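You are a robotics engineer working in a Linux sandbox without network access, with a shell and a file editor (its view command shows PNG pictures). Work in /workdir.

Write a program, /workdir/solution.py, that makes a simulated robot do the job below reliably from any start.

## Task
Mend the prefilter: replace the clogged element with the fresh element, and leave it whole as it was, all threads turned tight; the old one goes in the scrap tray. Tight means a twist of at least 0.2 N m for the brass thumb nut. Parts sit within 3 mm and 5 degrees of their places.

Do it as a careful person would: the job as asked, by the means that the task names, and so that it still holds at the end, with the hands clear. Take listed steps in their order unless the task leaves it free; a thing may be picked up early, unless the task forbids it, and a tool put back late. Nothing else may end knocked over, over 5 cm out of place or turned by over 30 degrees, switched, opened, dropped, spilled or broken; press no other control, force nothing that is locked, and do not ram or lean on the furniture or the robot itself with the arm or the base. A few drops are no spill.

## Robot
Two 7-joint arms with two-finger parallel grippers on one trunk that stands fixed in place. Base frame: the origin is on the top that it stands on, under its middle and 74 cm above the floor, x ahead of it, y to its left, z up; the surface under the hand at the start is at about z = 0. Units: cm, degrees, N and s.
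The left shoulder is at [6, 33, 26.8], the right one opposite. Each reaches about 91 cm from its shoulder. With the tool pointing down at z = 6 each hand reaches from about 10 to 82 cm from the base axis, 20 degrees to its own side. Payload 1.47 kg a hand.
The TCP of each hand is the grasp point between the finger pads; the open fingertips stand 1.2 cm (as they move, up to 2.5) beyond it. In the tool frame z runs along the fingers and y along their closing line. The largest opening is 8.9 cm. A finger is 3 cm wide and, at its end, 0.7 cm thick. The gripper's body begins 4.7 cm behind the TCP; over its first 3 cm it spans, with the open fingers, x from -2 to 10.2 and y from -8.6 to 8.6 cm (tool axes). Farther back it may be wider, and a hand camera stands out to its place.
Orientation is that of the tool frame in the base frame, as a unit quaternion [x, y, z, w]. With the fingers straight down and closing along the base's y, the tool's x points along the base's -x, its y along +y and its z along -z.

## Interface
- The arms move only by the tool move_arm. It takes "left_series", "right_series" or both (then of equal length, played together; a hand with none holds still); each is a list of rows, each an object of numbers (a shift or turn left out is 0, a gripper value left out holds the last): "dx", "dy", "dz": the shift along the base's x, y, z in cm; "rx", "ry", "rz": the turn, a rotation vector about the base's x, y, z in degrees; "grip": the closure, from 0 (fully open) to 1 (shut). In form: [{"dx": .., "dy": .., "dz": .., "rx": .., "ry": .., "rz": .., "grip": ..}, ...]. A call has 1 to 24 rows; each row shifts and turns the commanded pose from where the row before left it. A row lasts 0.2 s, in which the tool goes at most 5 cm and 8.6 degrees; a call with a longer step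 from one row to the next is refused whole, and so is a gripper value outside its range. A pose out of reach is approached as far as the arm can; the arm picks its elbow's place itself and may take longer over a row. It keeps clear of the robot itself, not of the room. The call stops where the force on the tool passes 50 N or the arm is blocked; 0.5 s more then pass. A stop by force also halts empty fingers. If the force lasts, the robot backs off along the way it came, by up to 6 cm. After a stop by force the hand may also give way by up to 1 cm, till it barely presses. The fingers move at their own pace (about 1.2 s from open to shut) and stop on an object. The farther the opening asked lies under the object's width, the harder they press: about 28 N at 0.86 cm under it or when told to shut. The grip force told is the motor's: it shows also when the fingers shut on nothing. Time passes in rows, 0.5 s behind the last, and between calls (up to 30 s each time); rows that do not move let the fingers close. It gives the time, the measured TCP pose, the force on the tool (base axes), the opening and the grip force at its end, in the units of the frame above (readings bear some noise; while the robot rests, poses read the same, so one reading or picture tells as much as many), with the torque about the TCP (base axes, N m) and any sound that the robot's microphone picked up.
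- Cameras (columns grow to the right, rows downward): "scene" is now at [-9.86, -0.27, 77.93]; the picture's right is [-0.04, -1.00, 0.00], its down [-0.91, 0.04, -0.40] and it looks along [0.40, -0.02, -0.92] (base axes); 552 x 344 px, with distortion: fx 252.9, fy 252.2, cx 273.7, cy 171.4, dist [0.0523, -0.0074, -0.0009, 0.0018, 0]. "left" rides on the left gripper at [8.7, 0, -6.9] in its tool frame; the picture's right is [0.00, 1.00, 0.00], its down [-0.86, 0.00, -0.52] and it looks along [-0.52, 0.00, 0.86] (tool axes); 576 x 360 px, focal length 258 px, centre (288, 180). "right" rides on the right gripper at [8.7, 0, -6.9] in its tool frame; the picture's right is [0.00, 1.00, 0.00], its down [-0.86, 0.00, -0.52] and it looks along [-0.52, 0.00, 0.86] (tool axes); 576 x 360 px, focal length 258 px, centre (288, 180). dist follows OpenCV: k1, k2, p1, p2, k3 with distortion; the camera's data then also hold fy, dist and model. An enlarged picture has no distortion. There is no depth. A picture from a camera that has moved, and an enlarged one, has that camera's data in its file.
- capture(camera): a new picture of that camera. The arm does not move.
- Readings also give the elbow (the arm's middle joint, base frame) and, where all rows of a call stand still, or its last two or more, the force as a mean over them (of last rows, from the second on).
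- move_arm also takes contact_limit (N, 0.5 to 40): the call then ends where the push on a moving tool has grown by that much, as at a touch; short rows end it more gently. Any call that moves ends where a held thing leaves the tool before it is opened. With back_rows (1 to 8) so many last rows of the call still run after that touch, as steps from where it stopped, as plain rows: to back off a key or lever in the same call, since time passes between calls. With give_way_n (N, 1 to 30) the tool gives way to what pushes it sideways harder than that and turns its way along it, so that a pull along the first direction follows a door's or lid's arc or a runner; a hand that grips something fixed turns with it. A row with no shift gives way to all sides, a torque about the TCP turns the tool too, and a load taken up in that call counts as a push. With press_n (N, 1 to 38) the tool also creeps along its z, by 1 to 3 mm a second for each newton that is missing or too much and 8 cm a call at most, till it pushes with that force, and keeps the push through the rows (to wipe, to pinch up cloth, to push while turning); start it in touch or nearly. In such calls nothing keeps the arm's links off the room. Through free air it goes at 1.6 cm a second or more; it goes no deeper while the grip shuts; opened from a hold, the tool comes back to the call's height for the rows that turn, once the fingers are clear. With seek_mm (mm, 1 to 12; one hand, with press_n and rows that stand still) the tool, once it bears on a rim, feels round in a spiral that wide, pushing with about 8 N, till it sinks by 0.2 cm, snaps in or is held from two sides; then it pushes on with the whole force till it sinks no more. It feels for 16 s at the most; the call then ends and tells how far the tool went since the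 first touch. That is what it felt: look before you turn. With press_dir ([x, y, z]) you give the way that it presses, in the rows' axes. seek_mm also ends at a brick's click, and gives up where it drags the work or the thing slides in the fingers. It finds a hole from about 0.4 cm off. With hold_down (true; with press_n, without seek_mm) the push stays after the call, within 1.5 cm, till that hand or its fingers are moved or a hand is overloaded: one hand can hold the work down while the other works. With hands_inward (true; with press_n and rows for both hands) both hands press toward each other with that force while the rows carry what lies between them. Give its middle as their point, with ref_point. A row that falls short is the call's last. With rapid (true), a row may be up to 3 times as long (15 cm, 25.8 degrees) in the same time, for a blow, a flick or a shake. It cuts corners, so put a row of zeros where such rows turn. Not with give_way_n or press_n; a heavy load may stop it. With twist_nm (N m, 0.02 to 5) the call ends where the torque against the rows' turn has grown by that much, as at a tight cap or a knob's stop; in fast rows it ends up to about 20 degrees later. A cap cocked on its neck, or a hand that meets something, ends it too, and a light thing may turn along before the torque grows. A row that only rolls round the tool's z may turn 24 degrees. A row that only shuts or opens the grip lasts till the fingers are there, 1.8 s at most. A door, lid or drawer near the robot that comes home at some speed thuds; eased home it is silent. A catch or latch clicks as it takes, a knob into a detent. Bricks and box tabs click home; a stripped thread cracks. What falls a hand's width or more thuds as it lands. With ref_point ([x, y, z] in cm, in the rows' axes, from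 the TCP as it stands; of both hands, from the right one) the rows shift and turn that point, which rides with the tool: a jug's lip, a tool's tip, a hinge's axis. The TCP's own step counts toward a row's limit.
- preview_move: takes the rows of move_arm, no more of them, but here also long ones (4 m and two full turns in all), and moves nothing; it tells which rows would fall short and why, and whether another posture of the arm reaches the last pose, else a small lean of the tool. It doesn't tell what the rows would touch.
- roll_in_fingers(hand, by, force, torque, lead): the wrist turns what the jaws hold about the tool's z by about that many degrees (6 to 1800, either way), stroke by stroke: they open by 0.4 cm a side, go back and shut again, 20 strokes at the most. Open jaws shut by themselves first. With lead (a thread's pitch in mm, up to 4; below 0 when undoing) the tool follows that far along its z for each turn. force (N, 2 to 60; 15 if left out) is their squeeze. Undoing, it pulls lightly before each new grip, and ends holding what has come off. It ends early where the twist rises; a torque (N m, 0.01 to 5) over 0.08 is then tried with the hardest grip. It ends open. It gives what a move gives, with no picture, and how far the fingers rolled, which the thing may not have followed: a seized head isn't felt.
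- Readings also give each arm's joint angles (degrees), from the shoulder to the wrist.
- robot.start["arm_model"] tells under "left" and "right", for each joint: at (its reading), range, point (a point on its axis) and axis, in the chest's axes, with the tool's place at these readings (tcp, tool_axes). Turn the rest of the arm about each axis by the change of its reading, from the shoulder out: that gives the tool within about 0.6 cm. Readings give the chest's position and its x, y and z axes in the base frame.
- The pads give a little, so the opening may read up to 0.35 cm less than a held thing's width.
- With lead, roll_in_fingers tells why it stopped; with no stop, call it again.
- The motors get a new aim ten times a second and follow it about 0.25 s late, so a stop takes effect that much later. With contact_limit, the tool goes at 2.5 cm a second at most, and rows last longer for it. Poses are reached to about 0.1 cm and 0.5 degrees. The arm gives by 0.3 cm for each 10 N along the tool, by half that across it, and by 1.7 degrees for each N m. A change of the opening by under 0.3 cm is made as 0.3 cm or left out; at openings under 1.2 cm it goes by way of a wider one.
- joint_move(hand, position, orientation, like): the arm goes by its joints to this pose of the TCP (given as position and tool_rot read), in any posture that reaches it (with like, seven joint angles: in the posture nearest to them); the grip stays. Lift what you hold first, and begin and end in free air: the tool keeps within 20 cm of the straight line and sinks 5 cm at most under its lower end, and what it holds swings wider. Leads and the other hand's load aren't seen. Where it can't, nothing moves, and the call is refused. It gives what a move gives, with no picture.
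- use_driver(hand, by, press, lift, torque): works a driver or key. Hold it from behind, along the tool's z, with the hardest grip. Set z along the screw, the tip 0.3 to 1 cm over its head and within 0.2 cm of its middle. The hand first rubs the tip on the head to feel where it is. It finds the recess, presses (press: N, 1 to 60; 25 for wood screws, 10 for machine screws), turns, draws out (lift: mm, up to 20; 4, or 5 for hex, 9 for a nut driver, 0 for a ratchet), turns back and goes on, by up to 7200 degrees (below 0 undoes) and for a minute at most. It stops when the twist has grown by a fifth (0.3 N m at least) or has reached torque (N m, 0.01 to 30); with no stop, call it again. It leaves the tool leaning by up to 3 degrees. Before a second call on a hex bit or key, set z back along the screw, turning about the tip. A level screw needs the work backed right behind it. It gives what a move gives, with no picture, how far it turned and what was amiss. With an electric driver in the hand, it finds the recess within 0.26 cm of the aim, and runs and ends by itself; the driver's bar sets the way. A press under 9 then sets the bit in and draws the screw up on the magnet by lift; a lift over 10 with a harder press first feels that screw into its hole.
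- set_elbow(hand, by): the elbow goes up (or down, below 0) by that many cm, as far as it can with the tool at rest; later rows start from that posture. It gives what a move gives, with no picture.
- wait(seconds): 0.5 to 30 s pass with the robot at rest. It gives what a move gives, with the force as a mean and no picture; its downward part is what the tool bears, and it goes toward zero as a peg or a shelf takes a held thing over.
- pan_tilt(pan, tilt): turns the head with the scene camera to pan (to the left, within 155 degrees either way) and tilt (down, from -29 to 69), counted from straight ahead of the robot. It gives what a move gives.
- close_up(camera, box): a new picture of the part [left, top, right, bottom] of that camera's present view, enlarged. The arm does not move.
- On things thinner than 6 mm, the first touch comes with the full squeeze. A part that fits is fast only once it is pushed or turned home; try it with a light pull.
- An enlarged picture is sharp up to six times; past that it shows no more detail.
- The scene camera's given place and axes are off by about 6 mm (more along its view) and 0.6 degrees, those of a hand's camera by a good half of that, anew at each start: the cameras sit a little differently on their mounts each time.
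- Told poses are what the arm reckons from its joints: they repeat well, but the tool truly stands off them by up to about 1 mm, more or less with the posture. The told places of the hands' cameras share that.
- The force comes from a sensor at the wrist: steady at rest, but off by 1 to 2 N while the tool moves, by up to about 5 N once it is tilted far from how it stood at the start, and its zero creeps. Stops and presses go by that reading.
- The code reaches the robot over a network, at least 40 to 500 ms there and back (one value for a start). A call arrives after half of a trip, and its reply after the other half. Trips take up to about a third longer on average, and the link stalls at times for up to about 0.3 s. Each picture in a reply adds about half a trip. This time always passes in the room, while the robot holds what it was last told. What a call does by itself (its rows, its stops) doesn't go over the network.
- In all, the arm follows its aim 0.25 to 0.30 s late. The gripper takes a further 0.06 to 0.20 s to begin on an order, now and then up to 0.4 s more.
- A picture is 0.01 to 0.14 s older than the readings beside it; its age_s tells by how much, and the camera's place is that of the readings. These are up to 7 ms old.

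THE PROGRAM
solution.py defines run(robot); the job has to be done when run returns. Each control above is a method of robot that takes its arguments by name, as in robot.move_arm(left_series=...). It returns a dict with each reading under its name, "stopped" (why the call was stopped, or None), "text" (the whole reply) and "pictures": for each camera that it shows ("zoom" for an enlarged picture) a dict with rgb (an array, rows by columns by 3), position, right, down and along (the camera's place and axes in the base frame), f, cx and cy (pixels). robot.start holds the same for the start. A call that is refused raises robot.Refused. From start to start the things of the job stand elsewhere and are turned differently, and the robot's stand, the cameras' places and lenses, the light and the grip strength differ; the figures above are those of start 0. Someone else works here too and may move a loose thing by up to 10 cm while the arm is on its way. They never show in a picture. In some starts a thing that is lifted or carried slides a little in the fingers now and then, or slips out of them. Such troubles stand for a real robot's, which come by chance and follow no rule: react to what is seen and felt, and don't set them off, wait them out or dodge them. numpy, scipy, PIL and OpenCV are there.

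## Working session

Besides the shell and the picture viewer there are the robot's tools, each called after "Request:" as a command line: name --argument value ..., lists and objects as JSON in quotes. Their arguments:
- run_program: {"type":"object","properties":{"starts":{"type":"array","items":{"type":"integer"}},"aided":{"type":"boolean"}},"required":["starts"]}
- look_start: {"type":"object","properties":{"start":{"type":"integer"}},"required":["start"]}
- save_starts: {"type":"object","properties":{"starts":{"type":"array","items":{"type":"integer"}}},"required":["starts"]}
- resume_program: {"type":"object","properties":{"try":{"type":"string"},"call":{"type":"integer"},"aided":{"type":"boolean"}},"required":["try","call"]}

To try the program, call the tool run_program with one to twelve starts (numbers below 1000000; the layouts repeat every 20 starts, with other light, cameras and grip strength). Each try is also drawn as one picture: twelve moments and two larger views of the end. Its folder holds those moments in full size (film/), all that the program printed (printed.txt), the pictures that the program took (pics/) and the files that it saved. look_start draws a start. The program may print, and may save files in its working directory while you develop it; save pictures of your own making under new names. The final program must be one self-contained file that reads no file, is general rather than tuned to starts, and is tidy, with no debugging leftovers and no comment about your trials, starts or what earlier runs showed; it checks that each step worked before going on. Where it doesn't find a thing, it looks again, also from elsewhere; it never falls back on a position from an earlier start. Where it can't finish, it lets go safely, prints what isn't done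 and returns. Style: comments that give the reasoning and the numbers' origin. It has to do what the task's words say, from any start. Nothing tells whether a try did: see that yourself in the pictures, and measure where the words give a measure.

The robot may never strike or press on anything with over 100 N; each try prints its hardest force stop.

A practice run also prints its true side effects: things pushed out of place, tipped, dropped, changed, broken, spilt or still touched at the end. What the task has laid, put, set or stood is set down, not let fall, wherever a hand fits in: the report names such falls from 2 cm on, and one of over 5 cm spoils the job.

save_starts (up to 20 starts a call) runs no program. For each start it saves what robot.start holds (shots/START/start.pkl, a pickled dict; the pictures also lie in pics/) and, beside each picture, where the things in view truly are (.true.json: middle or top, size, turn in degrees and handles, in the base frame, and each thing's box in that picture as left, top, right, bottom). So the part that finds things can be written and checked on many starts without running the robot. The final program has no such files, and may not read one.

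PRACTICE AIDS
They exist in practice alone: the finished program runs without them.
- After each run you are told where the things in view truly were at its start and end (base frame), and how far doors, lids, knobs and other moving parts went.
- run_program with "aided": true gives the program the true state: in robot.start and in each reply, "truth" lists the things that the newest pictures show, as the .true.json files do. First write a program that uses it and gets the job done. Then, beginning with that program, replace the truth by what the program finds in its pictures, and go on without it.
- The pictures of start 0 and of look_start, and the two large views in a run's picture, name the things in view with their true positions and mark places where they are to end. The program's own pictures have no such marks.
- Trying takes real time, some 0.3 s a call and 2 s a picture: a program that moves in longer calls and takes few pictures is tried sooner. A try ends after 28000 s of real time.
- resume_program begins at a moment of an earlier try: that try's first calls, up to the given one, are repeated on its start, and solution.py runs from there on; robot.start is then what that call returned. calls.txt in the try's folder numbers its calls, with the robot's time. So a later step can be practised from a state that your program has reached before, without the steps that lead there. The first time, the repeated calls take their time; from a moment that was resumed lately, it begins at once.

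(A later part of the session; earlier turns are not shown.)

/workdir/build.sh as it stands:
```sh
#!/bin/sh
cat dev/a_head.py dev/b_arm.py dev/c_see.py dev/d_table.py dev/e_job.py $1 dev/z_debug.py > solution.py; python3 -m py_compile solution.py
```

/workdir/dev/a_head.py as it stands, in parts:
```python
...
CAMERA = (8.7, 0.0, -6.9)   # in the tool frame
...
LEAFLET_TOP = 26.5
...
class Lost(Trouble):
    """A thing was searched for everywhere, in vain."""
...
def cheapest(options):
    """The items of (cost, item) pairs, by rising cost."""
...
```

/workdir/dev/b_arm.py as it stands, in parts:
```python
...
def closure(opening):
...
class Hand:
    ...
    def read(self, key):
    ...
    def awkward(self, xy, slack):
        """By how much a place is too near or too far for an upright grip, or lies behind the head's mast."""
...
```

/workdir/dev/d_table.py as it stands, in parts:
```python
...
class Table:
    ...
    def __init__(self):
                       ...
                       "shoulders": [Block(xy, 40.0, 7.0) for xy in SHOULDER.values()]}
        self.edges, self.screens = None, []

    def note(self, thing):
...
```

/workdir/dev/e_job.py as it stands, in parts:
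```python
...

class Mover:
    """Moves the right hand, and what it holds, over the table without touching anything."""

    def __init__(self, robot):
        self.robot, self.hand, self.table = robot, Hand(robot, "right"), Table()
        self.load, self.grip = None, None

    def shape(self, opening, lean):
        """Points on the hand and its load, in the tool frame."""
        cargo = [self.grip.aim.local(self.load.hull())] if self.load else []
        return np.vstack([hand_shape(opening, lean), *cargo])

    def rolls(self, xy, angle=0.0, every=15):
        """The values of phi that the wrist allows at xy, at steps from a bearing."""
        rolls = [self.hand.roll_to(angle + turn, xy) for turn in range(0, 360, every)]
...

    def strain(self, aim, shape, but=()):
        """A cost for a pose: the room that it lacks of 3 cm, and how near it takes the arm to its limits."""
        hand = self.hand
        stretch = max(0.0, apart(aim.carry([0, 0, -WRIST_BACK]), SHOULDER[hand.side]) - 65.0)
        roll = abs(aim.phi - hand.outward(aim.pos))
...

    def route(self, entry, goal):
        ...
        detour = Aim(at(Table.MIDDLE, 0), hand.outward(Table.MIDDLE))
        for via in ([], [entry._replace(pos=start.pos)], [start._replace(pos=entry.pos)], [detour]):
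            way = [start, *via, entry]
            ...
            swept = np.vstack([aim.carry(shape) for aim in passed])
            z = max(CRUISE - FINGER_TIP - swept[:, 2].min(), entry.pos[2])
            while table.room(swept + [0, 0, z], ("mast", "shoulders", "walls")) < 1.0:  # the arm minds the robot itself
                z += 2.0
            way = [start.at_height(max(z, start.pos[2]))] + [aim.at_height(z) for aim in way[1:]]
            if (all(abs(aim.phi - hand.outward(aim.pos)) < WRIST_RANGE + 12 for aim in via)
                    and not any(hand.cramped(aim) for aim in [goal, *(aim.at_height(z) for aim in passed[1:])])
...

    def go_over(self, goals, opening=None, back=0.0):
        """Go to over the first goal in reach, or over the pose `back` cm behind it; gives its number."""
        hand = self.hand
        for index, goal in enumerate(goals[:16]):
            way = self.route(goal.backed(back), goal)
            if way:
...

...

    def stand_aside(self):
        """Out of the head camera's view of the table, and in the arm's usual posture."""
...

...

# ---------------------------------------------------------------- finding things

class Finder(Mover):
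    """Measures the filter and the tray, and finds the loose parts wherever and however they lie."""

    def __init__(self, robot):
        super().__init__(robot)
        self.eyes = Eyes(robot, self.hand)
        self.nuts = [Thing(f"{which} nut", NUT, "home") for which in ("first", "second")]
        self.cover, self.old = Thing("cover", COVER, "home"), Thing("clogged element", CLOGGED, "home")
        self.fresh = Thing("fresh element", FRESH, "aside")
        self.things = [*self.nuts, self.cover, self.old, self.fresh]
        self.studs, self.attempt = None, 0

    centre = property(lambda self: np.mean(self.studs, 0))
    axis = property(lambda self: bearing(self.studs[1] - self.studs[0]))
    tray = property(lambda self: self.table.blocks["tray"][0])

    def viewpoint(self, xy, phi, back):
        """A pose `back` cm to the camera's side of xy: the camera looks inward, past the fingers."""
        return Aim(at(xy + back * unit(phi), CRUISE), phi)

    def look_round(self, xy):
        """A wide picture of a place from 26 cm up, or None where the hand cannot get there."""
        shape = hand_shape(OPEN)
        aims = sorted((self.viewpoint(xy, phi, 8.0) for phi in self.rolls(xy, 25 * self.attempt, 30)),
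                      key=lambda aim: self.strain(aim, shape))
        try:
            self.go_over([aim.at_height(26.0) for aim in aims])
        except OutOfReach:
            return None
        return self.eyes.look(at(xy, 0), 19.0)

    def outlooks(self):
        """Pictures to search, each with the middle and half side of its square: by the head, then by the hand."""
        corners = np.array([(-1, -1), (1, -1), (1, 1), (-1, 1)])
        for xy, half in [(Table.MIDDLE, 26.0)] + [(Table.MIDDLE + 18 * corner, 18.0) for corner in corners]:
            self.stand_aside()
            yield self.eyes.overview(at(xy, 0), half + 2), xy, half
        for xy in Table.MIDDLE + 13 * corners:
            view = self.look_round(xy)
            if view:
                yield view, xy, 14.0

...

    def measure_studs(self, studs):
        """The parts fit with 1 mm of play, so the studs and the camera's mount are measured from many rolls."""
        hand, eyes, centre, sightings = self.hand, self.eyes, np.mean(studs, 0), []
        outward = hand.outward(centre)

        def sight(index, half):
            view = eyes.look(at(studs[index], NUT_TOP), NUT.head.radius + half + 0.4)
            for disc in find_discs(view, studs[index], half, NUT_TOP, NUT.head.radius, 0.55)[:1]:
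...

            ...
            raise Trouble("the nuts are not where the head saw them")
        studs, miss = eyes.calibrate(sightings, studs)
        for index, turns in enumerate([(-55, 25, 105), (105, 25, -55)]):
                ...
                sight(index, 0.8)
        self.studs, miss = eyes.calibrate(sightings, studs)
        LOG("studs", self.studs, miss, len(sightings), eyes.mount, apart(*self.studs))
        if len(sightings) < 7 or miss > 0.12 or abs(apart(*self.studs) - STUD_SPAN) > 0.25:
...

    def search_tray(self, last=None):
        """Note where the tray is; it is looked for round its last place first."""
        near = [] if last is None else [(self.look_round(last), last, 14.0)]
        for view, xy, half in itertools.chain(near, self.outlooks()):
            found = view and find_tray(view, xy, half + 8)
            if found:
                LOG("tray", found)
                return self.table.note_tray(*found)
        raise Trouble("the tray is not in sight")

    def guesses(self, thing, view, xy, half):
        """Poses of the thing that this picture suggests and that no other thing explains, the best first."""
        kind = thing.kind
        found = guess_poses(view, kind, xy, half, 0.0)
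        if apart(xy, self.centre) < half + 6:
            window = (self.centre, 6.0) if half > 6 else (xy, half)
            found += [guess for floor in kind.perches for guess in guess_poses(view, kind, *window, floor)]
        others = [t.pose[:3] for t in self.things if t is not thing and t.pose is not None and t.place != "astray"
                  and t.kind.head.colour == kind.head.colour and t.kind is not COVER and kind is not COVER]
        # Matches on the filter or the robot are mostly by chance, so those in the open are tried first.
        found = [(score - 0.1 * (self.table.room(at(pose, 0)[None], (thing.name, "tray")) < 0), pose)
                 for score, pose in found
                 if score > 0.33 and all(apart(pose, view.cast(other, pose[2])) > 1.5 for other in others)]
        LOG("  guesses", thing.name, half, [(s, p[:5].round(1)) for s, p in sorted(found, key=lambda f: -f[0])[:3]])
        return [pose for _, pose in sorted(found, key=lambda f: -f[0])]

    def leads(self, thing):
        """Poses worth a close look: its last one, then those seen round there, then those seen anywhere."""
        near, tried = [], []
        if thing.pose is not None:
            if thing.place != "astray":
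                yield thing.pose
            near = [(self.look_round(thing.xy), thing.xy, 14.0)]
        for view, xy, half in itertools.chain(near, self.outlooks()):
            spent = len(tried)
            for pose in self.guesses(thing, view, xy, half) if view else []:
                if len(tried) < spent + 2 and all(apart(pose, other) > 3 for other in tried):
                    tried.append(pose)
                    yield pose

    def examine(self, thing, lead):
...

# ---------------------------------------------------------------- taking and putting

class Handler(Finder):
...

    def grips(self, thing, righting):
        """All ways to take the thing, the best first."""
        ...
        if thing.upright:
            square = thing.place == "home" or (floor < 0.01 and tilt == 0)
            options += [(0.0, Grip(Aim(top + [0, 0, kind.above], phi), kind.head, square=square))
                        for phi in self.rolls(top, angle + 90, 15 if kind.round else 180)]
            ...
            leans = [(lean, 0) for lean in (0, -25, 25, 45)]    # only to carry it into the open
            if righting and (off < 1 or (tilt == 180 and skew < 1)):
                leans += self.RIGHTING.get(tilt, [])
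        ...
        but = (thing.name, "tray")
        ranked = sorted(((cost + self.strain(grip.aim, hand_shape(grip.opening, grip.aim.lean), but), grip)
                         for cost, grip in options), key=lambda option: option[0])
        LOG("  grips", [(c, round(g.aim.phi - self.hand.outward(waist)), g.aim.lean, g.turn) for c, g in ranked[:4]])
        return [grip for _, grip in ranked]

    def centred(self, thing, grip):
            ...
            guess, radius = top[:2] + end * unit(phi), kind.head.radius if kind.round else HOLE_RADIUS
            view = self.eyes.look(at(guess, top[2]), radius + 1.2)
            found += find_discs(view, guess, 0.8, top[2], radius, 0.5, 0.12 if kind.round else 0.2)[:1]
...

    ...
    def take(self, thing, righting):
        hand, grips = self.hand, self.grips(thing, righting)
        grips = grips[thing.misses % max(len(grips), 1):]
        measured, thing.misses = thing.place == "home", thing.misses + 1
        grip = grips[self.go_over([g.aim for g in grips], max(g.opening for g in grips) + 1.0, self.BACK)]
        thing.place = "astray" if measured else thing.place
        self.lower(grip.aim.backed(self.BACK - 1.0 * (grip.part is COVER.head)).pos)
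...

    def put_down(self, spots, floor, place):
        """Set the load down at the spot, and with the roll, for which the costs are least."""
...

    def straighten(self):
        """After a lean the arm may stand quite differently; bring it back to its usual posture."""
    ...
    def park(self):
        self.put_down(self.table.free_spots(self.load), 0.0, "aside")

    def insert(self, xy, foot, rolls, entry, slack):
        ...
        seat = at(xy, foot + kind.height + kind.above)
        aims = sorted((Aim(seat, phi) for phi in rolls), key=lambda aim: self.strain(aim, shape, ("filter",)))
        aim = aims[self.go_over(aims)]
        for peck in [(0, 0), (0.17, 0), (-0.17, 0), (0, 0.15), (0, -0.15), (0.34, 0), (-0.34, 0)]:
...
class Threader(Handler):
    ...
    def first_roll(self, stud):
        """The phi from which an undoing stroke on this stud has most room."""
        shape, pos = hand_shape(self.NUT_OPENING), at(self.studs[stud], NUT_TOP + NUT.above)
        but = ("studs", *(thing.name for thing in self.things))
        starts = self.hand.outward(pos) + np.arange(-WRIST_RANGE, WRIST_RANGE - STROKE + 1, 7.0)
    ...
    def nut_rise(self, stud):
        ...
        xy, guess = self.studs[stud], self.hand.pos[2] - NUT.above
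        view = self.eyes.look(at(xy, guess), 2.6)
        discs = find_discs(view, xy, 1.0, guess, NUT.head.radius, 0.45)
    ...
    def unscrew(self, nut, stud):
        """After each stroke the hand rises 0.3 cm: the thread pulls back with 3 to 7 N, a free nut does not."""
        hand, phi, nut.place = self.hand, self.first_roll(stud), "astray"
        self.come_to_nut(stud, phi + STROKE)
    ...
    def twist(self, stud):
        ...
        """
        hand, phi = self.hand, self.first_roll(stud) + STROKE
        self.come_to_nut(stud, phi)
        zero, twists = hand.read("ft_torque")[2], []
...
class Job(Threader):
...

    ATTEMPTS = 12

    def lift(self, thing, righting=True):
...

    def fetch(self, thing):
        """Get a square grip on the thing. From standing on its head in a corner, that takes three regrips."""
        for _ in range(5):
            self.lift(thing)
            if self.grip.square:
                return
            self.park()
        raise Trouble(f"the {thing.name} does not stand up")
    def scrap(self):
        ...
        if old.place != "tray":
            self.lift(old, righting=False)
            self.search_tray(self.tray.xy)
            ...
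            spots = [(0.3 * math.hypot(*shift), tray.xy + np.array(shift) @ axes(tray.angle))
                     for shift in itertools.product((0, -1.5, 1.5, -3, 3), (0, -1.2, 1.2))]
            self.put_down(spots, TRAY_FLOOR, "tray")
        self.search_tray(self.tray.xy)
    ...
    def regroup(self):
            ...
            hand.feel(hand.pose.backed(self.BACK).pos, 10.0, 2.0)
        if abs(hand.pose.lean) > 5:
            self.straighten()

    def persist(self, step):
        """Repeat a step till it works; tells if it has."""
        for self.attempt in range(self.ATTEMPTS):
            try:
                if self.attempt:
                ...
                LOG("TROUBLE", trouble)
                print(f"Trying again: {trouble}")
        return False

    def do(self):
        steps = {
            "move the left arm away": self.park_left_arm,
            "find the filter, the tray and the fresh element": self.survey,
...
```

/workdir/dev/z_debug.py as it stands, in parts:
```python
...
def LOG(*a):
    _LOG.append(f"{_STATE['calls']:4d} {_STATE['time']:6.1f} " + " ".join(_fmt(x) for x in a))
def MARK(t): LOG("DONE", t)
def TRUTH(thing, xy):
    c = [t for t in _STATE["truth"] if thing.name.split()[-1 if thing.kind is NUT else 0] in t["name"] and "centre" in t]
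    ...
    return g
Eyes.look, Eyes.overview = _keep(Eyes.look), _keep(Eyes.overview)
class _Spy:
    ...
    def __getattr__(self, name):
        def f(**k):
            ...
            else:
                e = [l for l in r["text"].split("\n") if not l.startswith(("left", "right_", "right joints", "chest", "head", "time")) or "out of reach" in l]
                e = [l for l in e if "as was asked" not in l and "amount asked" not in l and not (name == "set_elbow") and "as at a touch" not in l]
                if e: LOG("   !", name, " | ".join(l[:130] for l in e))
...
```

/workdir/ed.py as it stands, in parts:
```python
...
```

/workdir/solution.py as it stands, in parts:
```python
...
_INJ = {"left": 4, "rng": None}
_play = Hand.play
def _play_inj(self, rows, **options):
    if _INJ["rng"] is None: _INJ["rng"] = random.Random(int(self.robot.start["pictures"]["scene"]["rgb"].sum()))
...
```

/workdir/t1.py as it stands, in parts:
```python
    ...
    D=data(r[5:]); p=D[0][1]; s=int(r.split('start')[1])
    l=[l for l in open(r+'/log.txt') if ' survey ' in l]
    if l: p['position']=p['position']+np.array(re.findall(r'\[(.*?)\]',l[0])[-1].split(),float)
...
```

```bash
cd /workdir; cat > e1.py <<'E'
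from ed import *
block('e_job.py','class Mover:','    def shape(','''class Mover:
    """Moves the working hand, and what it holds, over the table without touching anything."""

    RIGHT_ASIDE = np.array([30.0, -14.0, 42.0])     # out of the head camera's view of the table
    # The left arm rests swung round to the back; it gets there high and clear of the table's things.
    LEFT_WAY = [Aim(np.array([36.0, 48.0, 36.0]), 27.0), Aim(np.array([11.0, 82.0, 32.0]), 85.0),
                Aim(np.array([-22.0, 78.0, 32.0]), 122.0)]

    def __init__(self, robot):
        self.robot, self.table = robot, Table()
        self.left, self.right = Hand(robot, "left"), Hand(robot, "right")
        self.hand, self.load, self.grip = self.right, None, None

''')
sub('e_job.py',
('''    def strain(self, aim, shape, but=()):''','''    def strain(self, aim, shape, but=(), hand=None):'''),
('''        hand = self.hand
        stretch = ''','''        hand = hand or self.hand
        stretch = '''),
('''            z = max(CRUISE - FINGER_TIP - swept[:, 2].min(), entry.pos[2])
''','''            z = CRUISE - FINGER_TIP - swept[:, 2].min()
'''),
('''            way = [start.at_height(max(z, start.pos[2]))] + [aim.at_height(z) for aim in way[1:]]
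''','''            way = [aim.at_height(max(z, aim.pos[2])) for aim in way]
'''),
("for via in ([], [entry._replace(pos=start.pos)], [start._replace(pos=entry.pos)], [detour]):",
 "for via in ([], [entry._replace(pos=start.pos)], [start._replace(pos=entry.pos)], [detour]):"),
)
block('e_job.py','    def stand_aside(self):','# ---------------------------------------------------------------- finding things','''    def rise_clear(self):
        """Come up over the middle of the table, from where all ways are free."""
        hand, height = self.hand, LEAFLET_TOP + 9.5
        xy = Table.MIDDLE if hand is self.right else Table.MIDDLE + [0, 18]
        if hand.aim[2] < height - 0.5:
            with contextlib.suppress(OutOfReach):
                self.go_over([Aim(at(xy, height), hand.outward(xy))])
            hand.play(hand.rows([hand.pose.at_height(height)], 3.0, 7.5))

    def rest_left(self, phi):
        self.left.move(self.LEFT_WAY[0]._replace(phi=phi))
        for aim in self.LEFT_WAY[1:]:
            self.left.repose(aim.pos, aim.phi)
        self.hand = self.right

    def stand_aside(self):
        """Both arms out of the head camera's view, the right one in its usual posture."""
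        aside = Aim(self.RIGHT_ASIDE, self.right.outward(self.RIGHT_ASIDE))
        if self.hand is self.left:
            self.rise_clear()
            self.rest_left(self.LEFT_WAY[0].phi)
        if np.linalg.norm(self.right.aim - aside.pos) > 1:
            self.rise_clear()
            self.right.play(self.right.rows([aside], 3.0, 7.5))
            self.right.repose(aside.pos, aside.phi)

    def choose_hand(self, xy, slack=0.0, other=False):
        """Go on with the hand that reaches a place better, or with the `other` one if it is not far behind."""
        right, left = (hand.awkward(xy, slack) for hand in (self.right, self.left))
        use_left = (right > left) != (other and abs(right - left) < 8.0)
        if not self.load and use_left != (self.hand is self.left):
            self.stand_aside()
            if use_left:
                self.hand = self.left
                for aim in self.LEFT_WAY[1::-1]:
                    self.left.repose(aim.pos, aim.phi)


''')
block('e_job.py','class Finder(Mover):','    def measure_studs','''class Finder(Mover):
    """Measures the filter and the tray, and finds the loose parts wherever and however they lie."""

    def __init__(self, robot):
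        super().__init__(robot)
        self.head, self.first_view = HeadCamera(robot, self.table.screens), None
        self.cameras = {hand: HandCamera(robot, hand, self.table.screens) for hand in (self.left, self.right)}
        self.nuts = [Thing(f"{which} nut", NUT, "home") for which in ("first", "second")]
        self.cover, self.old = Thing("cover", COVER, "home"), Thing("clogged element", CLOGGED, "home")
        self.fresh = Thing("fresh element", FRESH, "aside")
        self.things = [*self.nuts, self.cover, self.old, self.fresh]
        self.studs, self.attempt = None, 0

    camera = property(lambda self: self.cameras[self.hand])
    centre = property(lambda self: np.mean(self.studs, 0))
    axis = property(lambda self: bearing(self.studs[1] - self.studs[0]))
    tray = property(lambda self: self.table.blocks["tray"][0])

    def viewpoints(self, point, z, back):
        """Costs and poses for looking at a point. The camera looks inward, so the hand best stands `back` from it."""
        self.choose_hand(point, slack=8.0)
        shape, options = hand_shape(self.hand.width), []
        for phi in self.rolls(point, 7 * self.attempt, 20):
            for shift in itertools.product((back, 12.0, -3.0), (0.0, -8.0, 8.0)):
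                aim = Aim(at(point[:2] + np.array(shift) @ axes(phi), z), phi)
                hidden = self.table.room(np.linspace(point, aim.carry(CAMERA), 12)[1:], ("walls", "studs")) < 0
                options.append((self.strain(aim, shape) + 0.07 * apart(shift, (back, 0)) + 0.5 * hidden, aim))
        return options

    def look_round(self, xy):
        """A wide picture of a place from 26 cm up, with the square to search in it; none where no hand gets there."""
        try:
            self.go_over(cheapest(self.viewpoints(at(xy, 3.0), 26.0, 8.0)))
        except OutOfReach:
            return
        yield self.camera.look(at(xy, 0), 19.0), xy, 14.0

    def outlooks(self, near=None):
        """Pictures to search, each with the middle and half side of its square: by the head, then by a hand."""
        if near is not None:
            yield from self.look_round(near)
        self.stand_aside()
        yield self.head.look(at(Table.MIDDLE, 0), 28.0), Table.MIDDLE, 26.0
        for corner in itertools.product((15, -15), repeat=2):
            yield from self.look_round(Table.MIDDLE + corner)

    def changes(self, colour):
        """The head's pictures of the places where it sees this colour and did not see it at first."""
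        self.stand_aside()
        now, before = (Plan(view, Table.MIDDLE, 1.5, 60.0, 0.3) for view in (self.head.look(), self.first_view))
        gain = cv2.GaussianBlur(now.maps[colour] - cv2.dilate(before.maps[colour], np.ones((3, 3))), (0, 0), 1.5)
        count, labels = cv2.connectedComponents(np.uint8((gain > 0.4) & (self.table.wall_gaps(now.points) > -3.0)))
        patches = sorted((now.points[labels == label] for label in range(1, count)), key=len, reverse=True)
        for point in (patch.mean(0) for patch in patches[:8] if len(patch) > 8):    # a quarter of a nut's outline
            yield self.head.look(point, 12.0), point[:2], 5.0

    def survey(self):
        self.right.play(self.right.rows([self.right.pose.at_height(self.RIGHT_ASIDE[2])], 3.0, 7.5))
        self.stand_aside()
        self.robot.pan_tilt(pan=8, tilt=62)
        wide = self.head.look()
        self.table.chart(wide)
        rough = next((pair for outlook in self.outlooks() for pair in find_nut_pairs(*outlook)), None)
        if rough is None:
            raise Lost("the filter is not in sight")
        self.measure_studs(rough)
        shift = at(self.centre - np.mean(rough, 0), 0)   # the hand's camera now tells how far the head's is off
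        self.head.shift += shift
        self.first_view = wide.placed(wide.origin + shift, wide.axes)
        self.table.chart(self.first_view)
        self.table.note_filter(self.studs)
        for nut, stud in zip(self.nuts, self.studs):
            nut.stand(stud, BAR_TOP)
        for thing in (self.cover, self.old):
            thing.stand(self.centre, SOCKET_FLOOR, self.axis - 90)
        for thing in self.things[:-1]:
            self.table.note(thing)
        self.search_tray()
        self.fresh.pose = next((pose for outlook in self.outlooks() for _, pose in self.guesses(self.fresh, *outlook)), None)
        if self.fresh.pose is None:
            raise Lost("the fresh element is not in sight")
        self.table.note(self.fresh)
        LOG("survey", self.centre, self.axis, self.tray, self.fresh.pose, shift)

''')
sub('e_job.py',
('''        hand, eyes, centre, sightings = self.hand, self.eyes, np.mean(studs, 0), []
''','''        self.stand_aside()
        hand, camera, centre, sightings = self.hand, self.camera, np.mean(studs, 0), []
'''),
("view = eyes.look(at(studs[index]","view = camera.look(at(studs[index]"),
("        studs, miss = eyes.calibrate(","        studs, miss = camera.calibrate("),
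("self.studs, miss = eyes.calibrate(","self.studs, miss = camera.calibrate("),
("eyes.mount","camera.mount"),
("view = self.eyes.look(at(guess, top[2])","view = self.camera.look(at(guess, top[2])"),
("view = self.eyes.look(at(xy, guess)","view = self.camera.look(at(xy, guess)"),
)
block('e_job.py','    def search_tray(self','# ---------------------------------------------------------------- taking and putting','''    def search_tray(self, last=None):
        """Note where the tray is; it is looked for round its last place first."""
        for view, xy, half in self.outlooks(last):
            found = find_tray(view, xy, half + 8)
            if found:
                LOG("tray", found)
                return self.table.note_tray(*found)
        raise Lost("the tray is not in sight")

    def guesses(self, thing, view, xy, half):
        """Scored poses of the thing that this picture suggests and that no other thing explains, the best first."""
        kind = thing.kind
        found = guess_poses(view, kind, xy, half, 0.0)
        if apart(xy, self.centre) < half + 9:
            found += [guess for floor in kind.perches for guess in guess_poses(view, kind, self.centre, 6.0, floor)]
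        others = [t.pose[:3] for t in self.things if t is not thing and t.pose is not None and t.place != "astray"
                  and t.kind.head.colour == kind.head.colour and t.kind is not COVER and kind is not COVER]
        found = [(score - self.table.doubt(kind, pose), pose) for score, pose in found
                 if all(apart(pose, view.cast(other, pose[2])) > 1.5 for other in others)]
        LOG("  guesses", thing.name, xy, half, [(s, p[:5].round(1)) for s, p in sorted(found, key=lambda f: -f[0])[:3]])
        return sorted((guess for guess in found if guess[0] > 0.3), key=lambda guess: -guess[0])

    def leads(self, thing):
        """Poses worth a close look: its last one, then what has changed on the table, then any likeness."""
        tried = [thing.pose]
        yield thing.pose
        searches = ([outlook] for outlook in self.outlooks(thing.xy))
        for outlooks in itertools.chain([self.changes(thing.kind.head.colour)], searches):
            guesses, spent = [guess for outlook in outlooks for guess in self.guesses(thing, *outlook)], len(tried)
            for score, pose in sorted(guesses, key=lambda guess: -guess[0]):
                if score > 0.36 and len(tried) < spent + 2 and all(apart(pose, other) > 2.5 for other in tried):
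                    tried.append(pose)
                    yield pose

    def examine(self, thing, lead):
        """Look at a place from two sides, best 20 cm apart; gives the best score and pose for the thing there."""
        kind, views, half = thing.kind, [], 2.0 + 0.2 * thing.kind.size
        costs, aims = zip(*self.viewpoints(lead[:3], CRUISE + 0.6 * (kind.size - NUT.size), 4.0))
        eyes = np.array([aim.carry(CAMERA) for aim in aims])
        pairs = np.add.outer(costs, costs) + 0.15 * np.maximum(20 - np.linalg.norm(eyes[:, None] - eyes, axis=-1), 0)
        order = np.argsort(pairs.min(1) + [1e-5 * abs(aim.phi - self.hand.pose.phi) for aim in aims])
        for _ in range(2):
            try:
                order = np.argsort(pairs[order[self.go_over([aims[k] for k in order])]])
            except OutOfReach:
                return 0.0, lead
            views.append(self.camera.look(lead[:3], half + 1.1 * kind.size + 1.0))
        fits = [refine_pose(order, kind, pose, self.table.doubt) for order in (views, views[::-1])
                for _, pose in self.guesses(thing, order[0], lead[:2], half)[:4]]
        score, pose = max(fits, key=lambda fit: fit[0], default=(0.0, lead))
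        LOG("examine", thing.name, self.hand.side, score, pose, TRUTH(thing, pose), [(s, round(p[4])) for s, p in sorted(fits, key=lambda f: -f[0])[1:]])
        return score, pose

    def locate(self, thing):
        """A true match scores 0.55 to 0.85, a chance one up to 0.55: a middling one counts only if none is better."""
        self.table.blocks.pop(thing.name, None)
        best = (0.0, None)
        for count, lead in enumerate(self.leads(thing)):
            fit = self.examine(thing, lead)
            if fit[0] > 0.45 and apart(fit[1], lead) > 1.5:     # at the window's edge only a part may have matched
                fit = max(fit, self.examine(thing, fit[1]), key=lambda fit: fit[0])
            best = max(best, fit, key=lambda fit: fit[0])
            if best[0] > max(0.61 - 0.02 * count, 0.53):
                break
        if best[0] < 0.5:
            raise Lost(f"the {thing.name} is not in sight")
        pose = thing.pose = best[1]
        # On the bare table a thing can only rest in a few ways, which is surer than the fit.
        hull, tilt = thing.hull(), min(thing.kind.rests, key=lambda rest: abs(rest - pose[4]))
        alone = self.table.room(hull * [1, 1, 0], ("walls",)) > 0.3
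        if alone or (abs(pose[2] - thing.kind.rests[tilt]) < 0.5 and abs(pose[4] - tilt) < 12):
            thing.stand(pose, 0.0, pose[3], tilt)
        self.table.note(thing)


''')
sub('e_job.py',
('''    def grips(self, thing, righting):''','''    def __init__(self, robot):
        super().__init__(robot)
        self.blocked = []   # spots where something unseen was in the way

    def grips(self, thing, righting):'''),
('''            square = thing.place == "home" or (floor < 0.01 and tilt == 0)
''','''            square = self.hand is self.right and (thing.place == "home" or (floor < 0.01 and tilt == 0))
'''),
("            if righting and (off < 1","            if righting and self.hand is self.right and (off < 1"),
('''        ranked = sorted(((cost + self.strain(grip.aim, hand_shape(grip.opening, grip.aim.lean), but), grip)
                         for cost, grip in options), key=lambda option: option[0])
        LOG("  grips", [(c, round(g.aim.phi - self.hand.outward(waist)), g.aim.lean, g.turn) for c, g in ranked[:4]])
        return [grip for _, grip in ranked]
''','''        options = [(cost + self.strain(grip.aim, hand_shape(grip.opening, grip.aim.lean), but), grip) for cost, grip in options]
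        LOG("  grips", [(c, round(g.aim.phi - self.hand.outward(waist)), g.aim.lean, g.turn) for c, g in sorted(options, key=lambda o: o[0])[:4]])
        return cheapest(options)
'''),
('''        hand, grips = self.hand, self.grips(thing, righting)
        grips = grips[thing.misses % max(len(grips), 1):]
''','''        self.choose_hand(thing.xy, other=thing.misses % 3 == 2 and thing.place != "home")
        hand, grips = self.hand, self.grips(thing, righting)
        grips = grips[thing.misses % max(len(grips), 1):]
'''),
('''        grip = grips[self.go_over([g.aim for g in grips], max(g.opening for g in grips) + 1.0, self.BACK)]
''','''        grip = grips[self.go_over([g.aim for g in grips], max(g.opening for g in grips) + 1.0, grasp=True)]
'''),
('''    def go_over(self, goals, opening=None, back=0.0):
        """Go to over the first goal in reach, or over the pose `back` cm behind it; gives its number."""
''','''    def go_over(self, goals, opening=None, grasp=False):
        """Go to over the first goal in reach, or for a `grasp` over a pose well behind it; gives its number."""
'''),
("way = self.route(goal.backed(back), goal)","way = self.route(goal.backed(grasp * 0.4 * abs(goal.lean)), goal)"),
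)
block('e_job.py','    def put_down(self','    def straighten(','''    def put_down(self, spots, floor, place, sways=(0,)):
        """Set the load down at the spot, and with the roll and extra lean, for which the costs are least."""
        hand, thing, grip, kind = self.hand, self.load, self.grip, self.load.kind
        tilt = min(kind.rests, key=lambda rest: abs(thing.pose[4] - grip.turn - rest))
        heading = 0.0 if grip.turn else thing.pose[3] - grip.aim.phi    # of its tilt, from the hand's phi
        middle, empty, options = grip.aim.local(thing.pose[:3]), hand_shape(grip.opening), []
        for sway, (cost, xy) in itertools.product(sways, spots):
            lean = grip.aim.lean + grip.turn + sway
            shape = self.shape(grip.opening, lean)
            for phi in self.rolls(xy, hand.outward(xy)):
                aim = Aim(np.zeros(3), phi, lean)
                aim = aim._replace(pos=at(xy - aim.carry(middle)[:2], floor - aim.carry(shape)[:, 2].min()))
                total, roll = cost + 0.15 * abs(sway) + self.strain(aim, shape, ("tray",)), phi - hand.outward(xy)
                if lean > 20 and abs(roll) > 1:     # near the wrist's dead centre it spins, unless it stays in plane
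                    total += (0.3 if abs(roll) > 40 else 1.0) + 0.5 * (roll > 0)
                if tilt and place == "aside":       # it should lie so that the next grip can stand it up
                    righting = Aim(at(xy, 3.0), self.right.roll_to(phi + heading, xy), -33.0)
                    total += self.strain(righting, empty, hand=self.right)
                options.append((total, aim))
        aims = cheapest(options)
        aim = aims[self.go_over(aims)]
        slack = 1.3 if grip.square else 3.0     # after a rough grip it may hang lower than reckoned
        if hand.feel(aim.pos + [0, 0, slack + 0.3], 8.0, 2.0) or not hand.feel(aim.pos - [0, 0, 1.3], 3.0, 0.2):
            self.blocked.append(aim.carry(middle)[:2])
            raise Trouble("the table is not where it was expected")
        LOG("put_down", thing.name, hand.side, aim.carry(middle), hand.pos[2] - aim.pos[2], aim.phi - hand.outward(aim.pos), aim.lean, hand.joints.round(), min(o[0] for o in options))
        thing.stand(aim.carry(middle), floor, aim.phi + heading, tilt)
        self.let_go(place)
        if aim.lean:
            self.straighten()

''')
sub('e_job.py',
('''        self.put_down(self.table.free_spots(self.load), 0.0, "aside")
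''','''        """Put the load aside on the table; the left hand keeps clear of the waiting right one."""
        avoid = [(xy, 10.0) for xy in self.blocked[-3:]] + [(self.RIGHT_ASIDE[:2], 25.0)] * (self.hand is self.left)
        self.put_down(self.table.free_spots(self.load, avoid), 0.0, "aside")
'''),
('''        aims = sorted((Aim(seat, phi) for phi in rolls), key=lambda aim: self.strain(aim, shape, ("filter",)))
''','''        aims = cheapest((self.strain(Aim(seat, phi), shape, ("filter",)), Aim(seat, phi)) for phi in rolls)
'''),
('''        """The phi from which an undoing stroke on this stud has most room."""
''','''        """The phi from which an undoing stroke on this stud has most room."""
        self.choose_hand(self.studs[stud], slack=math.inf)
'''),
('''        hand, phi, nut.place = self.hand, self.first_roll(stud), "astray"''','''        phi, hand, nut.place = self.first_roll(stud), self.hand, "astray"'''),
('''        hand, phi = self.hand, self.first_roll(stud) + STROKE
        self.come''','''        phi, hand = self.first_roll(stud) + STROKE, self.hand
        self.come'''),
('''    def fetch(self, thing):
        """Get a square grip on the thing. From standing on its head in a corner, that takes three regrips."""
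        for _ in range(5):
            self.lift(thing)
            if self.grip.square:
                return
''','''    def fetch(self, thing, square=True):
        """Get the thing into the right hand. From standing on its head in a corner, a square grip takes three regrips."""
        for _ in range(5):
            self.lift(thing, square)
            if self.hand is self.right and (self.grip.square or not square):
                return
'''),
("            self.lift(old, righting=False)","            self.fetch(old, square=False)"),
("itertools.product((0, -1.5, 1.5, -3, 3), (0, -1.2, 1.2))]","itertools.product((0, -2, 2, -3.8, 3.8), (0, -2.2, 2.2))]"),
('''self.put_down(spots, TRAY_FLOOR, "tray")''','''self.put_down(spots, TRAY_FLOOR, "tray", (0, -12, -24))    # leaning, the hand reaches nearer to its shoulder'''),
('''        for self.attempt in range(self.ATTEMPTS):
''','''        searches = 0
        for self.attempt in range(self.ATTEMPTS):
'''),
('''                print(f"Trying again: {trouble}")
''','''                print(f"Setback: {trouble}")
                searches += isinstance(trouble, Lost)
                if searches == self.SEARCHES:
                    break
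'''),
("    ATTEMPTS = 12\n","    ATTEMPTS, SEARCHES = 12, 3\n"),
('''"move the left arm away": self.park_left_arm,''','''"move the left arm away": lambda: self.rest_left(self.left.pose.phi + (-70 if self.left.joints[6] > 0 else 90)),'''),
('''        if abs(hand.pose.lean) > 5:
            self.straighten()

    def persist''','''        if abs(hand.pose.lean) > 5:
            self.straighten()
        if self.attempt > 1:    # whatever keeps going wrong, it may be the arm's posture
            self.stand_aside()

    def persist'''),
)
sub('z_debug.py',("Eyes.look, Eyes.overview = _keep(Eyes.look), _keep(Eyes.overview)","HandCamera.look, HeadCamera.look = _keep(HandCamera.look), _keep(HeadCamera.look)"),
('''and "as at a touch" not in l]''','''and "as at a touch" not in l and "stops so far" not in l]'''),
('''"right_", "right joints", ''','''"right_", "right joints", '''))
E
python3 e1.py && ./build.sh dev/inj.py && grep -n "eyes\.\|self.eyes\|TALLEST\|park_left" solution.py; sed -n '/def route/,/def lower/p' solution.py
```

```text
    def route(self, entry, goal):
        """Poses that lead up and across to over `entry`, if the arm can follow them and go on to the goal."""
        hand, table, start = self.hand, self.table, self.hand.pose
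        shape = self.shape(max(hand.width, 6.6), max(start.lean, goal.lean))
        to_wall = min(1.0, table.wall_gaps(start.carry(shape)).min() - 0.1)
        detour = Aim(at(Table.MIDDLE, 0), hand.outward(Table.MIDDLE))
        for via in ([], [entry._replace(pos=start.pos)], [start._replace(pos=entry.pos)], [detour]):
            way = [start, *via, entry]
            passed = [a.toward(b, share).at_height(0) for a, b in zip(way, way[1:]) for share in np.linspace(0, 1, 16)]
            swept = np.vstack([aim.carry(shape) for aim in passed])
            z = CRUISE - FINGER_TIP - swept[:, 2].min()
            while table.room(swept + [0, 0, z], ("mast", "shoulders", "walls")) < 1.0:  # the arm minds the robot itself
                z += 2.0
            way = [aim.at_height(max(z, aim.pos[2])) for aim in way]
            if (all(abs(aim.phi - hand.outward(aim.pos)) < WRIST_RANGE + 12 for aim in via)
                    and not any(hand.cramped(aim) for aim in [goal, *(aim.at_height(z) for aim in passed[1:])])
                    and table.wall_gaps(swept).min() > to_wall and hand.reaches([*way, entry, goal])):
                return way
        return None

    def go_over(self, goals, opening=None, grasp=False):
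        """Go to over the first goal in reach, or for a `grasp` over a pose well behind it; gives its number."""
        hand = self.hand
        for index, goal in enumerate(goals[:16]):
            way = self.route(goal.backed(grasp * 0.4 * abs(goal.lean)), goal)
            if way:
                LOG("go_over", index, goal, "z", way[-1].pos[2], len(way))
                hand.move(way[0])
                for aim in way[1:]:
                    hand.move(aim, opening)
                if abs(hand.joints[4]) > 10 and abs(goal.lean) < 5:    # the elbow has swung out sideways
                    hand.call("set_elbow", hand=hand.side, by=8)
                return index
        raise OutOfReach("the place is out of reach")

    def lower(self, pos):
```

```bash
cd /workdir; cat > e1.py <<'E'
from ed import *
sub('e_job.py',
('''    def go_over(self, goals, opening=None, grasp=False):
        """Go to over the first goal in reach, or for a `grasp` over a pose well behind it; gives its number."""
''','''    def go_over(self, goals, opening=None, backs=(0.0,)):
        """Go to over the first goal in reach, or over a pose that far back along the tool; gives its number."""
'''),
('''        for index, goal in enumerate(goals[:16]):
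            way = self.route(goal.backed(grasp * 0.4 * abs(goal.lean)), goal)
''','''        for (index, goal), back in itertools.product(enumerate(goals[:16]), backs):
            way = self.route(goal.backed(back), goal)
'''),
("max(g.opening for g in grips) + 1.0, grasp=True)]","max(g.opening for g in grips) + 1.0, (self.BACK, 12.0))]"),
('''        self.right.play(self.right.rows([self.right.pose.at_height(self.RIGHT_ASIDE[2])], 3.0, 7.5))
''',''),
('''        self.choose_hand(self.studs[stud], slack=math.inf)
''',''),
('''        phi, hand, nut.place = self.first_roll(stud), self.hand, "astray"''','''        self.use(self.right)
        hand, phi, nut.place = self.hand, self.first_roll(stud), "astray"'''),
('''        phi, hand = self.first_roll(stud) + STROKE, self.hand
''','''        self.use(self.right)
        hand, phi = self.hand, self.first_roll(stud) + STROKE
'''))
block('e_job.py','    def choose_hand','# ---------------------------------------------------------------- finding things','''    def use(self, hand):
        if hand is not self.hand and not self.load:
            self.stand_aside()
            self.hand = hand
            for aim in self.LEFT_WAY[1::-1] if hand is self.left else []:
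                hand.repose(aim.pos, aim.phi)

    def choose_hand(self, xy, slack=0.0, other=False):
        """Go on with the hand that reaches a place better, or with the `other` one if it is not far behind."""
        lead = self.right.awkward(xy, slack) - self.left.awkward(xy, slack)
        self.use(self.left if (lead > 0) != (other and abs(lead) < 8.0) else self.right)


''')
sub('d_table.py',("        self.edges, self.screens = None, []\n","        self.edges, self.screens = np.array([[0.0, 0.0, -math.inf]]), []    # till the table has been seen\n"))
E
python3 e1.py; cat > dev/inj.py <<'E'


# ======== fault injection (practice only) ========
import random
_INJ = {"left": 6, "rng": None, "step": 0}
_play, _mark = Hand.play, MARK
def MARK(t):
    _INJ["step"] = 0; LOG("DONE", t)
def _play_inj(self, rows, **options):
    if _INJ["rng"] is None: _INJ["rng"] = random.Random(int(self.robot.start["pictures"]["scene"]["rgb"].sum()) + 1)
    rng = _INJ["rng"]
    moving = sum(abs(r.get(k, 0)) for r in rows for k in ("dx", "dy", "dz")) > 4
    if self.held and _INJ["left"] and _INJ["step"] < 2 and moving and self.pos[2] > 12 and rng.random() < 0.3:
        _INJ["left"] -= 1; _INJ["step"] += 1
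        k = rng.choice([0, rng.randrange(len(rows))]) if not options else 0
        held, self.held = self.held, None
        rows = [dict(r) for r in rows[:k + (2 if options else 4)]]; rows[k]["grip"] = closure(held + 2.5)
        _play(self, rows + [{}] * 3, **options)
        LOG("INJECT", self.pos, self.pose.lean)
        self.held = held
        return _play(self, [{"grip": closure(held - 0.6)}])
    return _play(self, rows, **options)
Hand.play = _play_inj
E
python3 - <<'E'
s=open('/workdir/dev/inj.py').read()
s=s.replace('''_play, _mark = Hand.play, MARK
def MARK(t):
    _INJ["step"] = 0; LOG("DONE", t)
''','''_play = Hand.play
''')
open('/workdir/dev/inj.py','w').write(s)
s=open('/workdir/dev/z_debug.py').read()
s=s.replace('def MARK(t): LOG("DONE", t)','def MARK(t):\n    LOG("DONE", t); globals().get("_INJ", {})["step"] = 0')
open('/workdir/dev/z_debug.py','w').write(s)
E
./build.sh dev/inj.py
cat > sm.py <<'E'
"""sm.py run-prefix : compact story of each try"""
import sys,glob,re
for d in sorted(glob.glob(f'/workdir/runs/{sys.argv[1]}*')):
    out=[]; L=open(d+'/log.txt').read().split('\n')
    for l in L:
        m=re.match(r'\s*(\d+)\s+([\d.]+)\s+(.*)',l)
        if not m: continue
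        c,t,r=m.groups()
        n=lambda s:[float(x) for x in re.findall(r'-?\d+\.?\d*',s)]
        if r.startswith('INJECT'): v=n(r); out.append(f'\n  {c} DROP({v[0]:.0f},{v[1]:.0f},{v[2]:.0f})')
        elif r.startswith('TROUBLE') and 'slipped' not in r: out.append(f'[{c} {r[8:60]}]')
        elif r.startswith('examine'):
            a=re.match(r'examine (.*?) (left|right) (-?[\d.]+) \[(.*?)\] (.*)',r); p=n(a[4]); tr=n(a[5].split('((')[0]) if 'none' not in a[5][:12] else None
            e=((p[0]-tr[0])**2+(p[1]-tr[1])**2+(p[2]-tr[2])**2)**.5 if tr and len(tr)>4 else 99
            ok=e<.6 and abs(abs(p[4])-tr[4])<20
            out.append(f"ex{'L' if a[2]=='left' else ''}{a[3][1:]}"+(f"t{tr[4]:.0f}" if ok and tr[4]>3 else '' if ok else f"!({p[0]:.0f},{p[1]:.0f},{p[2]:.1f},t{p[4]:.0f}"+(f" e{e:.1f} t{tr[4]:.0f})" if e<3 else ")")))
        elif r.startswith('grip '):
            a=re.search(r'(True|False) (\S+)',r); out.append('G' if a[1]=='True' else 'g'+(a[2] if float(a[2]) else ''))
        elif r.startswith('put_down'):
            v=n(r); out.append(f"p{'L' if ' left ' in r else ''}"+(f"{v[3]:+.1f}" if abs(v[3])>.5 else ''))
        elif r.startswith('insert'): out.append('i')
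        elif r.startswith('DONE'): out.append('|')
        elif 'Traceback' in r or 'Error' in r: out.append('EXC '+r[-300:])
        elif r.startswith('!') and 'thud' not in r and 'click' not in r: out.append(f'<{c} {r[11:75]}>')
    print('==',d[14:],L[-2][:11],open(d+'/printed.txt').read().strip().split('\n')[-1][:70]); print(' '.join(out).replace('| | ','||').replace('| |','||'))
E
```

```text
(no output)
```

Request:
run_program --starts '[10,1,15,12]' --aided true

```text
start 10: the program ran to its end; ended at 8 s after 3 calls; force stops 0; side effects: none; picture: runs/027_start10/film.png
truly, at the start (base frame, cm): fresh element middle [11.3, 10.2, 2.5], turned 146.0 degrees; filter cover middle [33.6, 17.3, 7.7], turned -135.0 degrees; brass thumb nut middle [37.0, 20.7, 12.3], turned -135.0 degrees; brass thumb nut middle [30.2, 13.9, 12.3], turned -135.0 degrees; clogged element middle [33.6, 17.3, 6.5], turned -135.0 degrees; scrap top [24.4, -4.6, 0.4], turned -135.0 degrees; leaflet middle [56.4, 13.6, 13.3], turned -149.0 degrees; scrap tray middle [24.4, -4.6, 1.1], turned -135.0 degrees
truly, at the end (base frame, cm): fresh element middle [11.3, 10.2, 2.5], turned 146.0 degrees; filter cover middle [33.6, 17.3, 7.7], turned -135.0 degrees; brass thumb nut middle [37.0, 20.7, 12.3], turned -135.0 degrees; brass thumb nut middle [30.2, 13.9, 12.3], turned -135.0 degrees; clogged element middle [33.6, 17.3, 6.5], turned -135.0 degrees; scrap top [24.4, -4.6, 0.4], turned -135.0 degrees; leaflet middle [56.4, 13.6, 13.3], turned -149.0 degrees; scrap tray middle [24.4, -4.6, 1.1], turned -135.0 degrees
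  return _wrapreduction(a, np.minimum, 'min', axis, None, out,
                          keepdims=keepdims, initial=initial, where=where)
    return ufunc.reduce(obj, axis, dtype, out, **passkwargs)
           ~~~~~~~~~~~~^^^^^^^^^^^^^^^^^^^^^^^^^^^^^^^^^^^^^
ValueError: zero-size array to reduction operation minimum which has no identity

start 1: the program ran to its end; ended at 8 s after 3 calls; force stops 0; side effects: none; picture: runs/027_start1/film.png
truly, at the start (base frame, cm): fresh element middle [19.2, 19.4, 2.5], turned 123.0 degrees; filter cover middle [26.5, 10.2, 7.7], turned -135.0 degrees; brass thumb nut middle [29.9, 13.6, 12.3], turned -135.0 degrees; brass thumb nut middle [23.1, 6.9, 12.3], turned -135.0 degrees; clogged element middle [26.5, 10.2, 6.5], turned -135.0 degrees; scrap top [17.3, -11.7, 0.4], turned -135.0 degrees; scrap tray middle [17.3, -11.7, 1.1], turned -135.0 degrees; leaflet middle [66.2, 17.5, 13.3], turned -120.0 degrees
truly, at the end (base frame, cm): fresh element middle [19.2, 19.4, 2.5], turned 123.0 degrees; filter cover middle [26.5, 10.2, 7.7], turned -135.0 degrees; brass thumb nut middle [29.9, 13.6, 12.3], turned -135.0 degrees; brass thumb nut middle [23.1, 6.9, 12.3], turned -135.0 degrees; clogged element middle [26.5, 10.2, 6.5], turned -135.0 degrees; scrap top [17.3, -11.7, 0.4], turned -135.0 degrees; scrap tray middle [17.3, -11.7, 1.1], turned -135.0 degrees; leaflet middle [66.2, 17.5, 13.3], turned -120.0 degrees
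  return _wrapreduction(a, np.minimum, 'min', axis, None, out,
                          keepdims=keepdims, initial=initial, where=where)
    return ufunc.reduce(obj, axis, dtype, out, **passkwargs)
           ~~~~~~~~~~~~^^^^^^^^^^^^^^^^^^^^^^^^^^^^^^^^^^^^^
ValueError: zero-size array to reduction operation minimum which has no identity

start 15: the program ran to its end; ended at 8 s after 3 calls; force stops 0; side effects: none; picture: runs/027_start15/film.png
truly, at the start (base frame, cm): fresh element middle [19.3, 12.0, 2.5], turned -70.0 degrees; filter cover middle [23.0, 6.7, 7.7], turned -135.0 degrees; brass thumb nut middle [26.4, 10.1, 12.3], turned -135.0 degrees; brass thumb nut middle [19.6, 3.3, 12.3], turned -135.0 degrees; clogged element middle [23.0, 6.7, 6.5], turned -135.0 degrees; scrap top [13.8, -15.2, 0.4], turned -135.0 degrees; leaflet middle [49.8, 6.3, 13.3], turned -130.0 degrees
truly, at the end (base frame, cm): fresh element middle [19.3, 12.0, 2.5], turned -70.0 degrees; filter cover middle [23.0, 6.7, 7.7], turned -135.0 degrees; brass thumb nut middle [26.4, 10.1, 12.3], turned -135.0 degrees; brass thumb nut middle [19.6, 3.3, 12.3], turned -135.0 degrees; clogged element middle [23.0, 6.7, 6.5], turned -135.0 degrees; scrap top [13.8, -15.2, 0.4], turned -135.0 degrees; leaflet middle [49.8, 6.3, 13.3], turned -130.0 degrees
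  return _wrapreduction(a, np.minimum, 'min', axis, None, out,
                          keepdims=keepdims, initial=initial, where=where)
    return ufunc.reduce(obj, axis, dtype, out, **passkwargs)
           ~~~~~~~~~~~~^^^^^^^^^^^^^^^^^^^^^^^^^^^^^^^^^^^^^
ValueError: zero-size array to reduction operation minimum which has no identity

start 12: the program ran to its end; ended at 9 s after 3 calls; force stops 0; side effects: none; picture: runs/027_start12/film.png
truly, at the start (base frame, cm): fresh element middle [12.1, 1.3, 2.5], turned 31.0 degrees; filter cover middle [26.5, 10.3, 7.7], turned -135.0 degrees; brass thumb nut middle [29.9, 13.6, 12.3], turned -135.0 degrees; brass thumb nut middle [23.1, 6.9, 12.3], turned -135.0 degrees; clogged element middle [26.5, 10.3, 6.5], turned -135.0 degrees; scrap top [17.3, -11.7, 0.4], turned -135.0 degrees; leaflet middle [51.0, 1.1, 13.3], turned -138.0 degrees; scrap tray middle [17.3, -11.7, 1.1], turned -135.0 degrees
truly, at the end (base frame, cm): fresh element middle [12.1, 1.3, 2.5], turned 31.0 degrees; filter cover middle [26.5, 10.3, 7.7], turned -135.0 degrees; brass thumb nut middle [29.9, 13.6, 12.3], turned -135.0 degrees; brass thumb nut middle [23.1, 6.9, 12.3], turned -135.0 degrees; clogged element middle [26.5, 10.3, 6.5], turned -135.0 degrees; scrap top [17.3, -11.7, 0.4], turned -135.0 degrees; leaflet middle [51.0, 1.1, 13.3], turned -138.0 degrees; scrap tray middle [17.3, -11.7, 1.1], turned -135.0 degrees
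  return _wrapreduction(a, np.minimum, 'min', axis, None, out,
                          keepdims=keepdims, initial=initial, where=where)
    return ufunc.reduce(obj, axis, dtype, out, **passkwargs)
           ~~~~~~~~~~~~^^^^^^^^^^^^^^^^^^^^^^^^^^^^^^^^^^^^^
ValueError: zero-size array to reduction operation minimum which has no identity
```

```bash
cd /workdir; cat > e1.py <<'E'
from ed import *
block('e_job.py','    def rise_clear','    def rest_left','''    def rise_clear(self):
        """Rise over everything. At the end of its reach the hand must first come in."""
        hand, height = self.hand, max(LEAFLET_TOP + 9.5, self.hand.aim[2])
        if not hand.reaches([hand.pose.at_height(height)]):
            inside = Table.MIDDLE if hand is self.right else Table.MIDDLE + [0, 18]
            with contextlib.suppress(OutOfReach):
                self.go_over([Aim(at(inside, height), hand.outward(inside))])
        hand.play(hand.rows([hand.pose.at_height(height)], 3.0, 7.5))

''')
sub('d_table.py',("np.array([[0.0, 0.0, -math.inf]]), []    # till the table has been seen\n","None, []\n"))
sub('e_job.py',("        if not hand.reaches([hand.pose.at_height(height)]):","        if self.table.edges is not None and not hand.reaches([hand.pose.at_height(height)]):"))
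E
python3 e1.py; ./build.sh dev/inj.py
```

```text
(no output)
```

Request:
run_program --starts '[10]' --aided true

```text
start 10: the program ran to its end; ended at 507 s after 342 calls; force stops 0; side effects: none; picture: runs/028_start10/film.png
truly, at the start (base frame, cm): fresh element middle [11.3, 10.2, 2.5], turned 146.0 degrees; filter cover middle [33.6, 17.3, 7.7], turned -135.0 degrees; brass thumb nut middle [37.0, 20.7, 12.3], turned -135.0 degrees; brass thumb nut middle [30.2, 13.9, 12.3], turned -135.0 degrees; clogged element middle [33.6, 17.3, 6.5], turned -135.0 degrees; scrap top [24.4, -4.6, 0.4], turned -135.0 degrees; leaflet middle [56.4, 13.6, 13.3], turned -149.0 degrees; scrap tray middle [24.4, -4.6, 1.1], turned -135.0 degrees
truly, at the end (base frame, cm): fresh element middle [11.3, 10.2, 2.5], turned 146.0 degrees; filter cover middle [33.6, 17.3, 7.7], turned -135.0 degrees; brass thumb nut middle [37.0, 20.7, 12.3], turned -135.0 degrees; brass thumb nut middle [30.2, 13.9, 12.3], turned -135.0 degrees; clogged element middle [33.6, 17.3, 6.5], turned -135.0 degrees; scrap top [24.4, -4.6, 0.4], turned -135.0 degrees; scrap tray middle [24.4, -4.6, 1.1], turned -135.0 degrees
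Setback: the sightings of the nuts disagree
Setback: the sightings of the nuts disagree
Setback: the sightings of the nuts disagree
Setback: the sightings of the nuts disagree
Setback: the sightings of the nuts disagree
Setback: the sightings of the nuts disagree
Setback: the sightings of the nuts disagree
Setback: the sightings of the nuts disagree
Setback: the sightings of the nuts disagree
Setback: the sightings of the nuts disagree
Setback: the sightings of the nuts disagree
Setback: the sightings of the nuts disagree
Not done: find the filter, the tray and the fresh element; take the first nut off; take the second nut off; take the cover off; put the clogged element in the tray; fit the fresh element; fit the cover; fit the first nut; fit the second nut; tighten the nuts; see that the clogged element is still in the tray.
```

```bash
cd /workdir; python3 sm.py 028
```

```text
== 028_start10  337  497.6 Not done: find the filter, the tray and the fresh element; take the fi
| [29 the sightings of the nuts disagree] [57 the sightings of the nuts disagree] [85 the sightings of the nuts disagree] [113 the sightings of the nuts disagree] [141 the sightings of the nuts disagree] [169 the sightings of the nuts disagree] [197 the sightings of the nuts disagree] [225 the sightings of the nuts disagree] [253 the sightings of the nuts disagree] [281 the sightings of the nuts disagree] [309 the sightings of the nuts disagree] [337 the sightings of the nuts disagree]
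```

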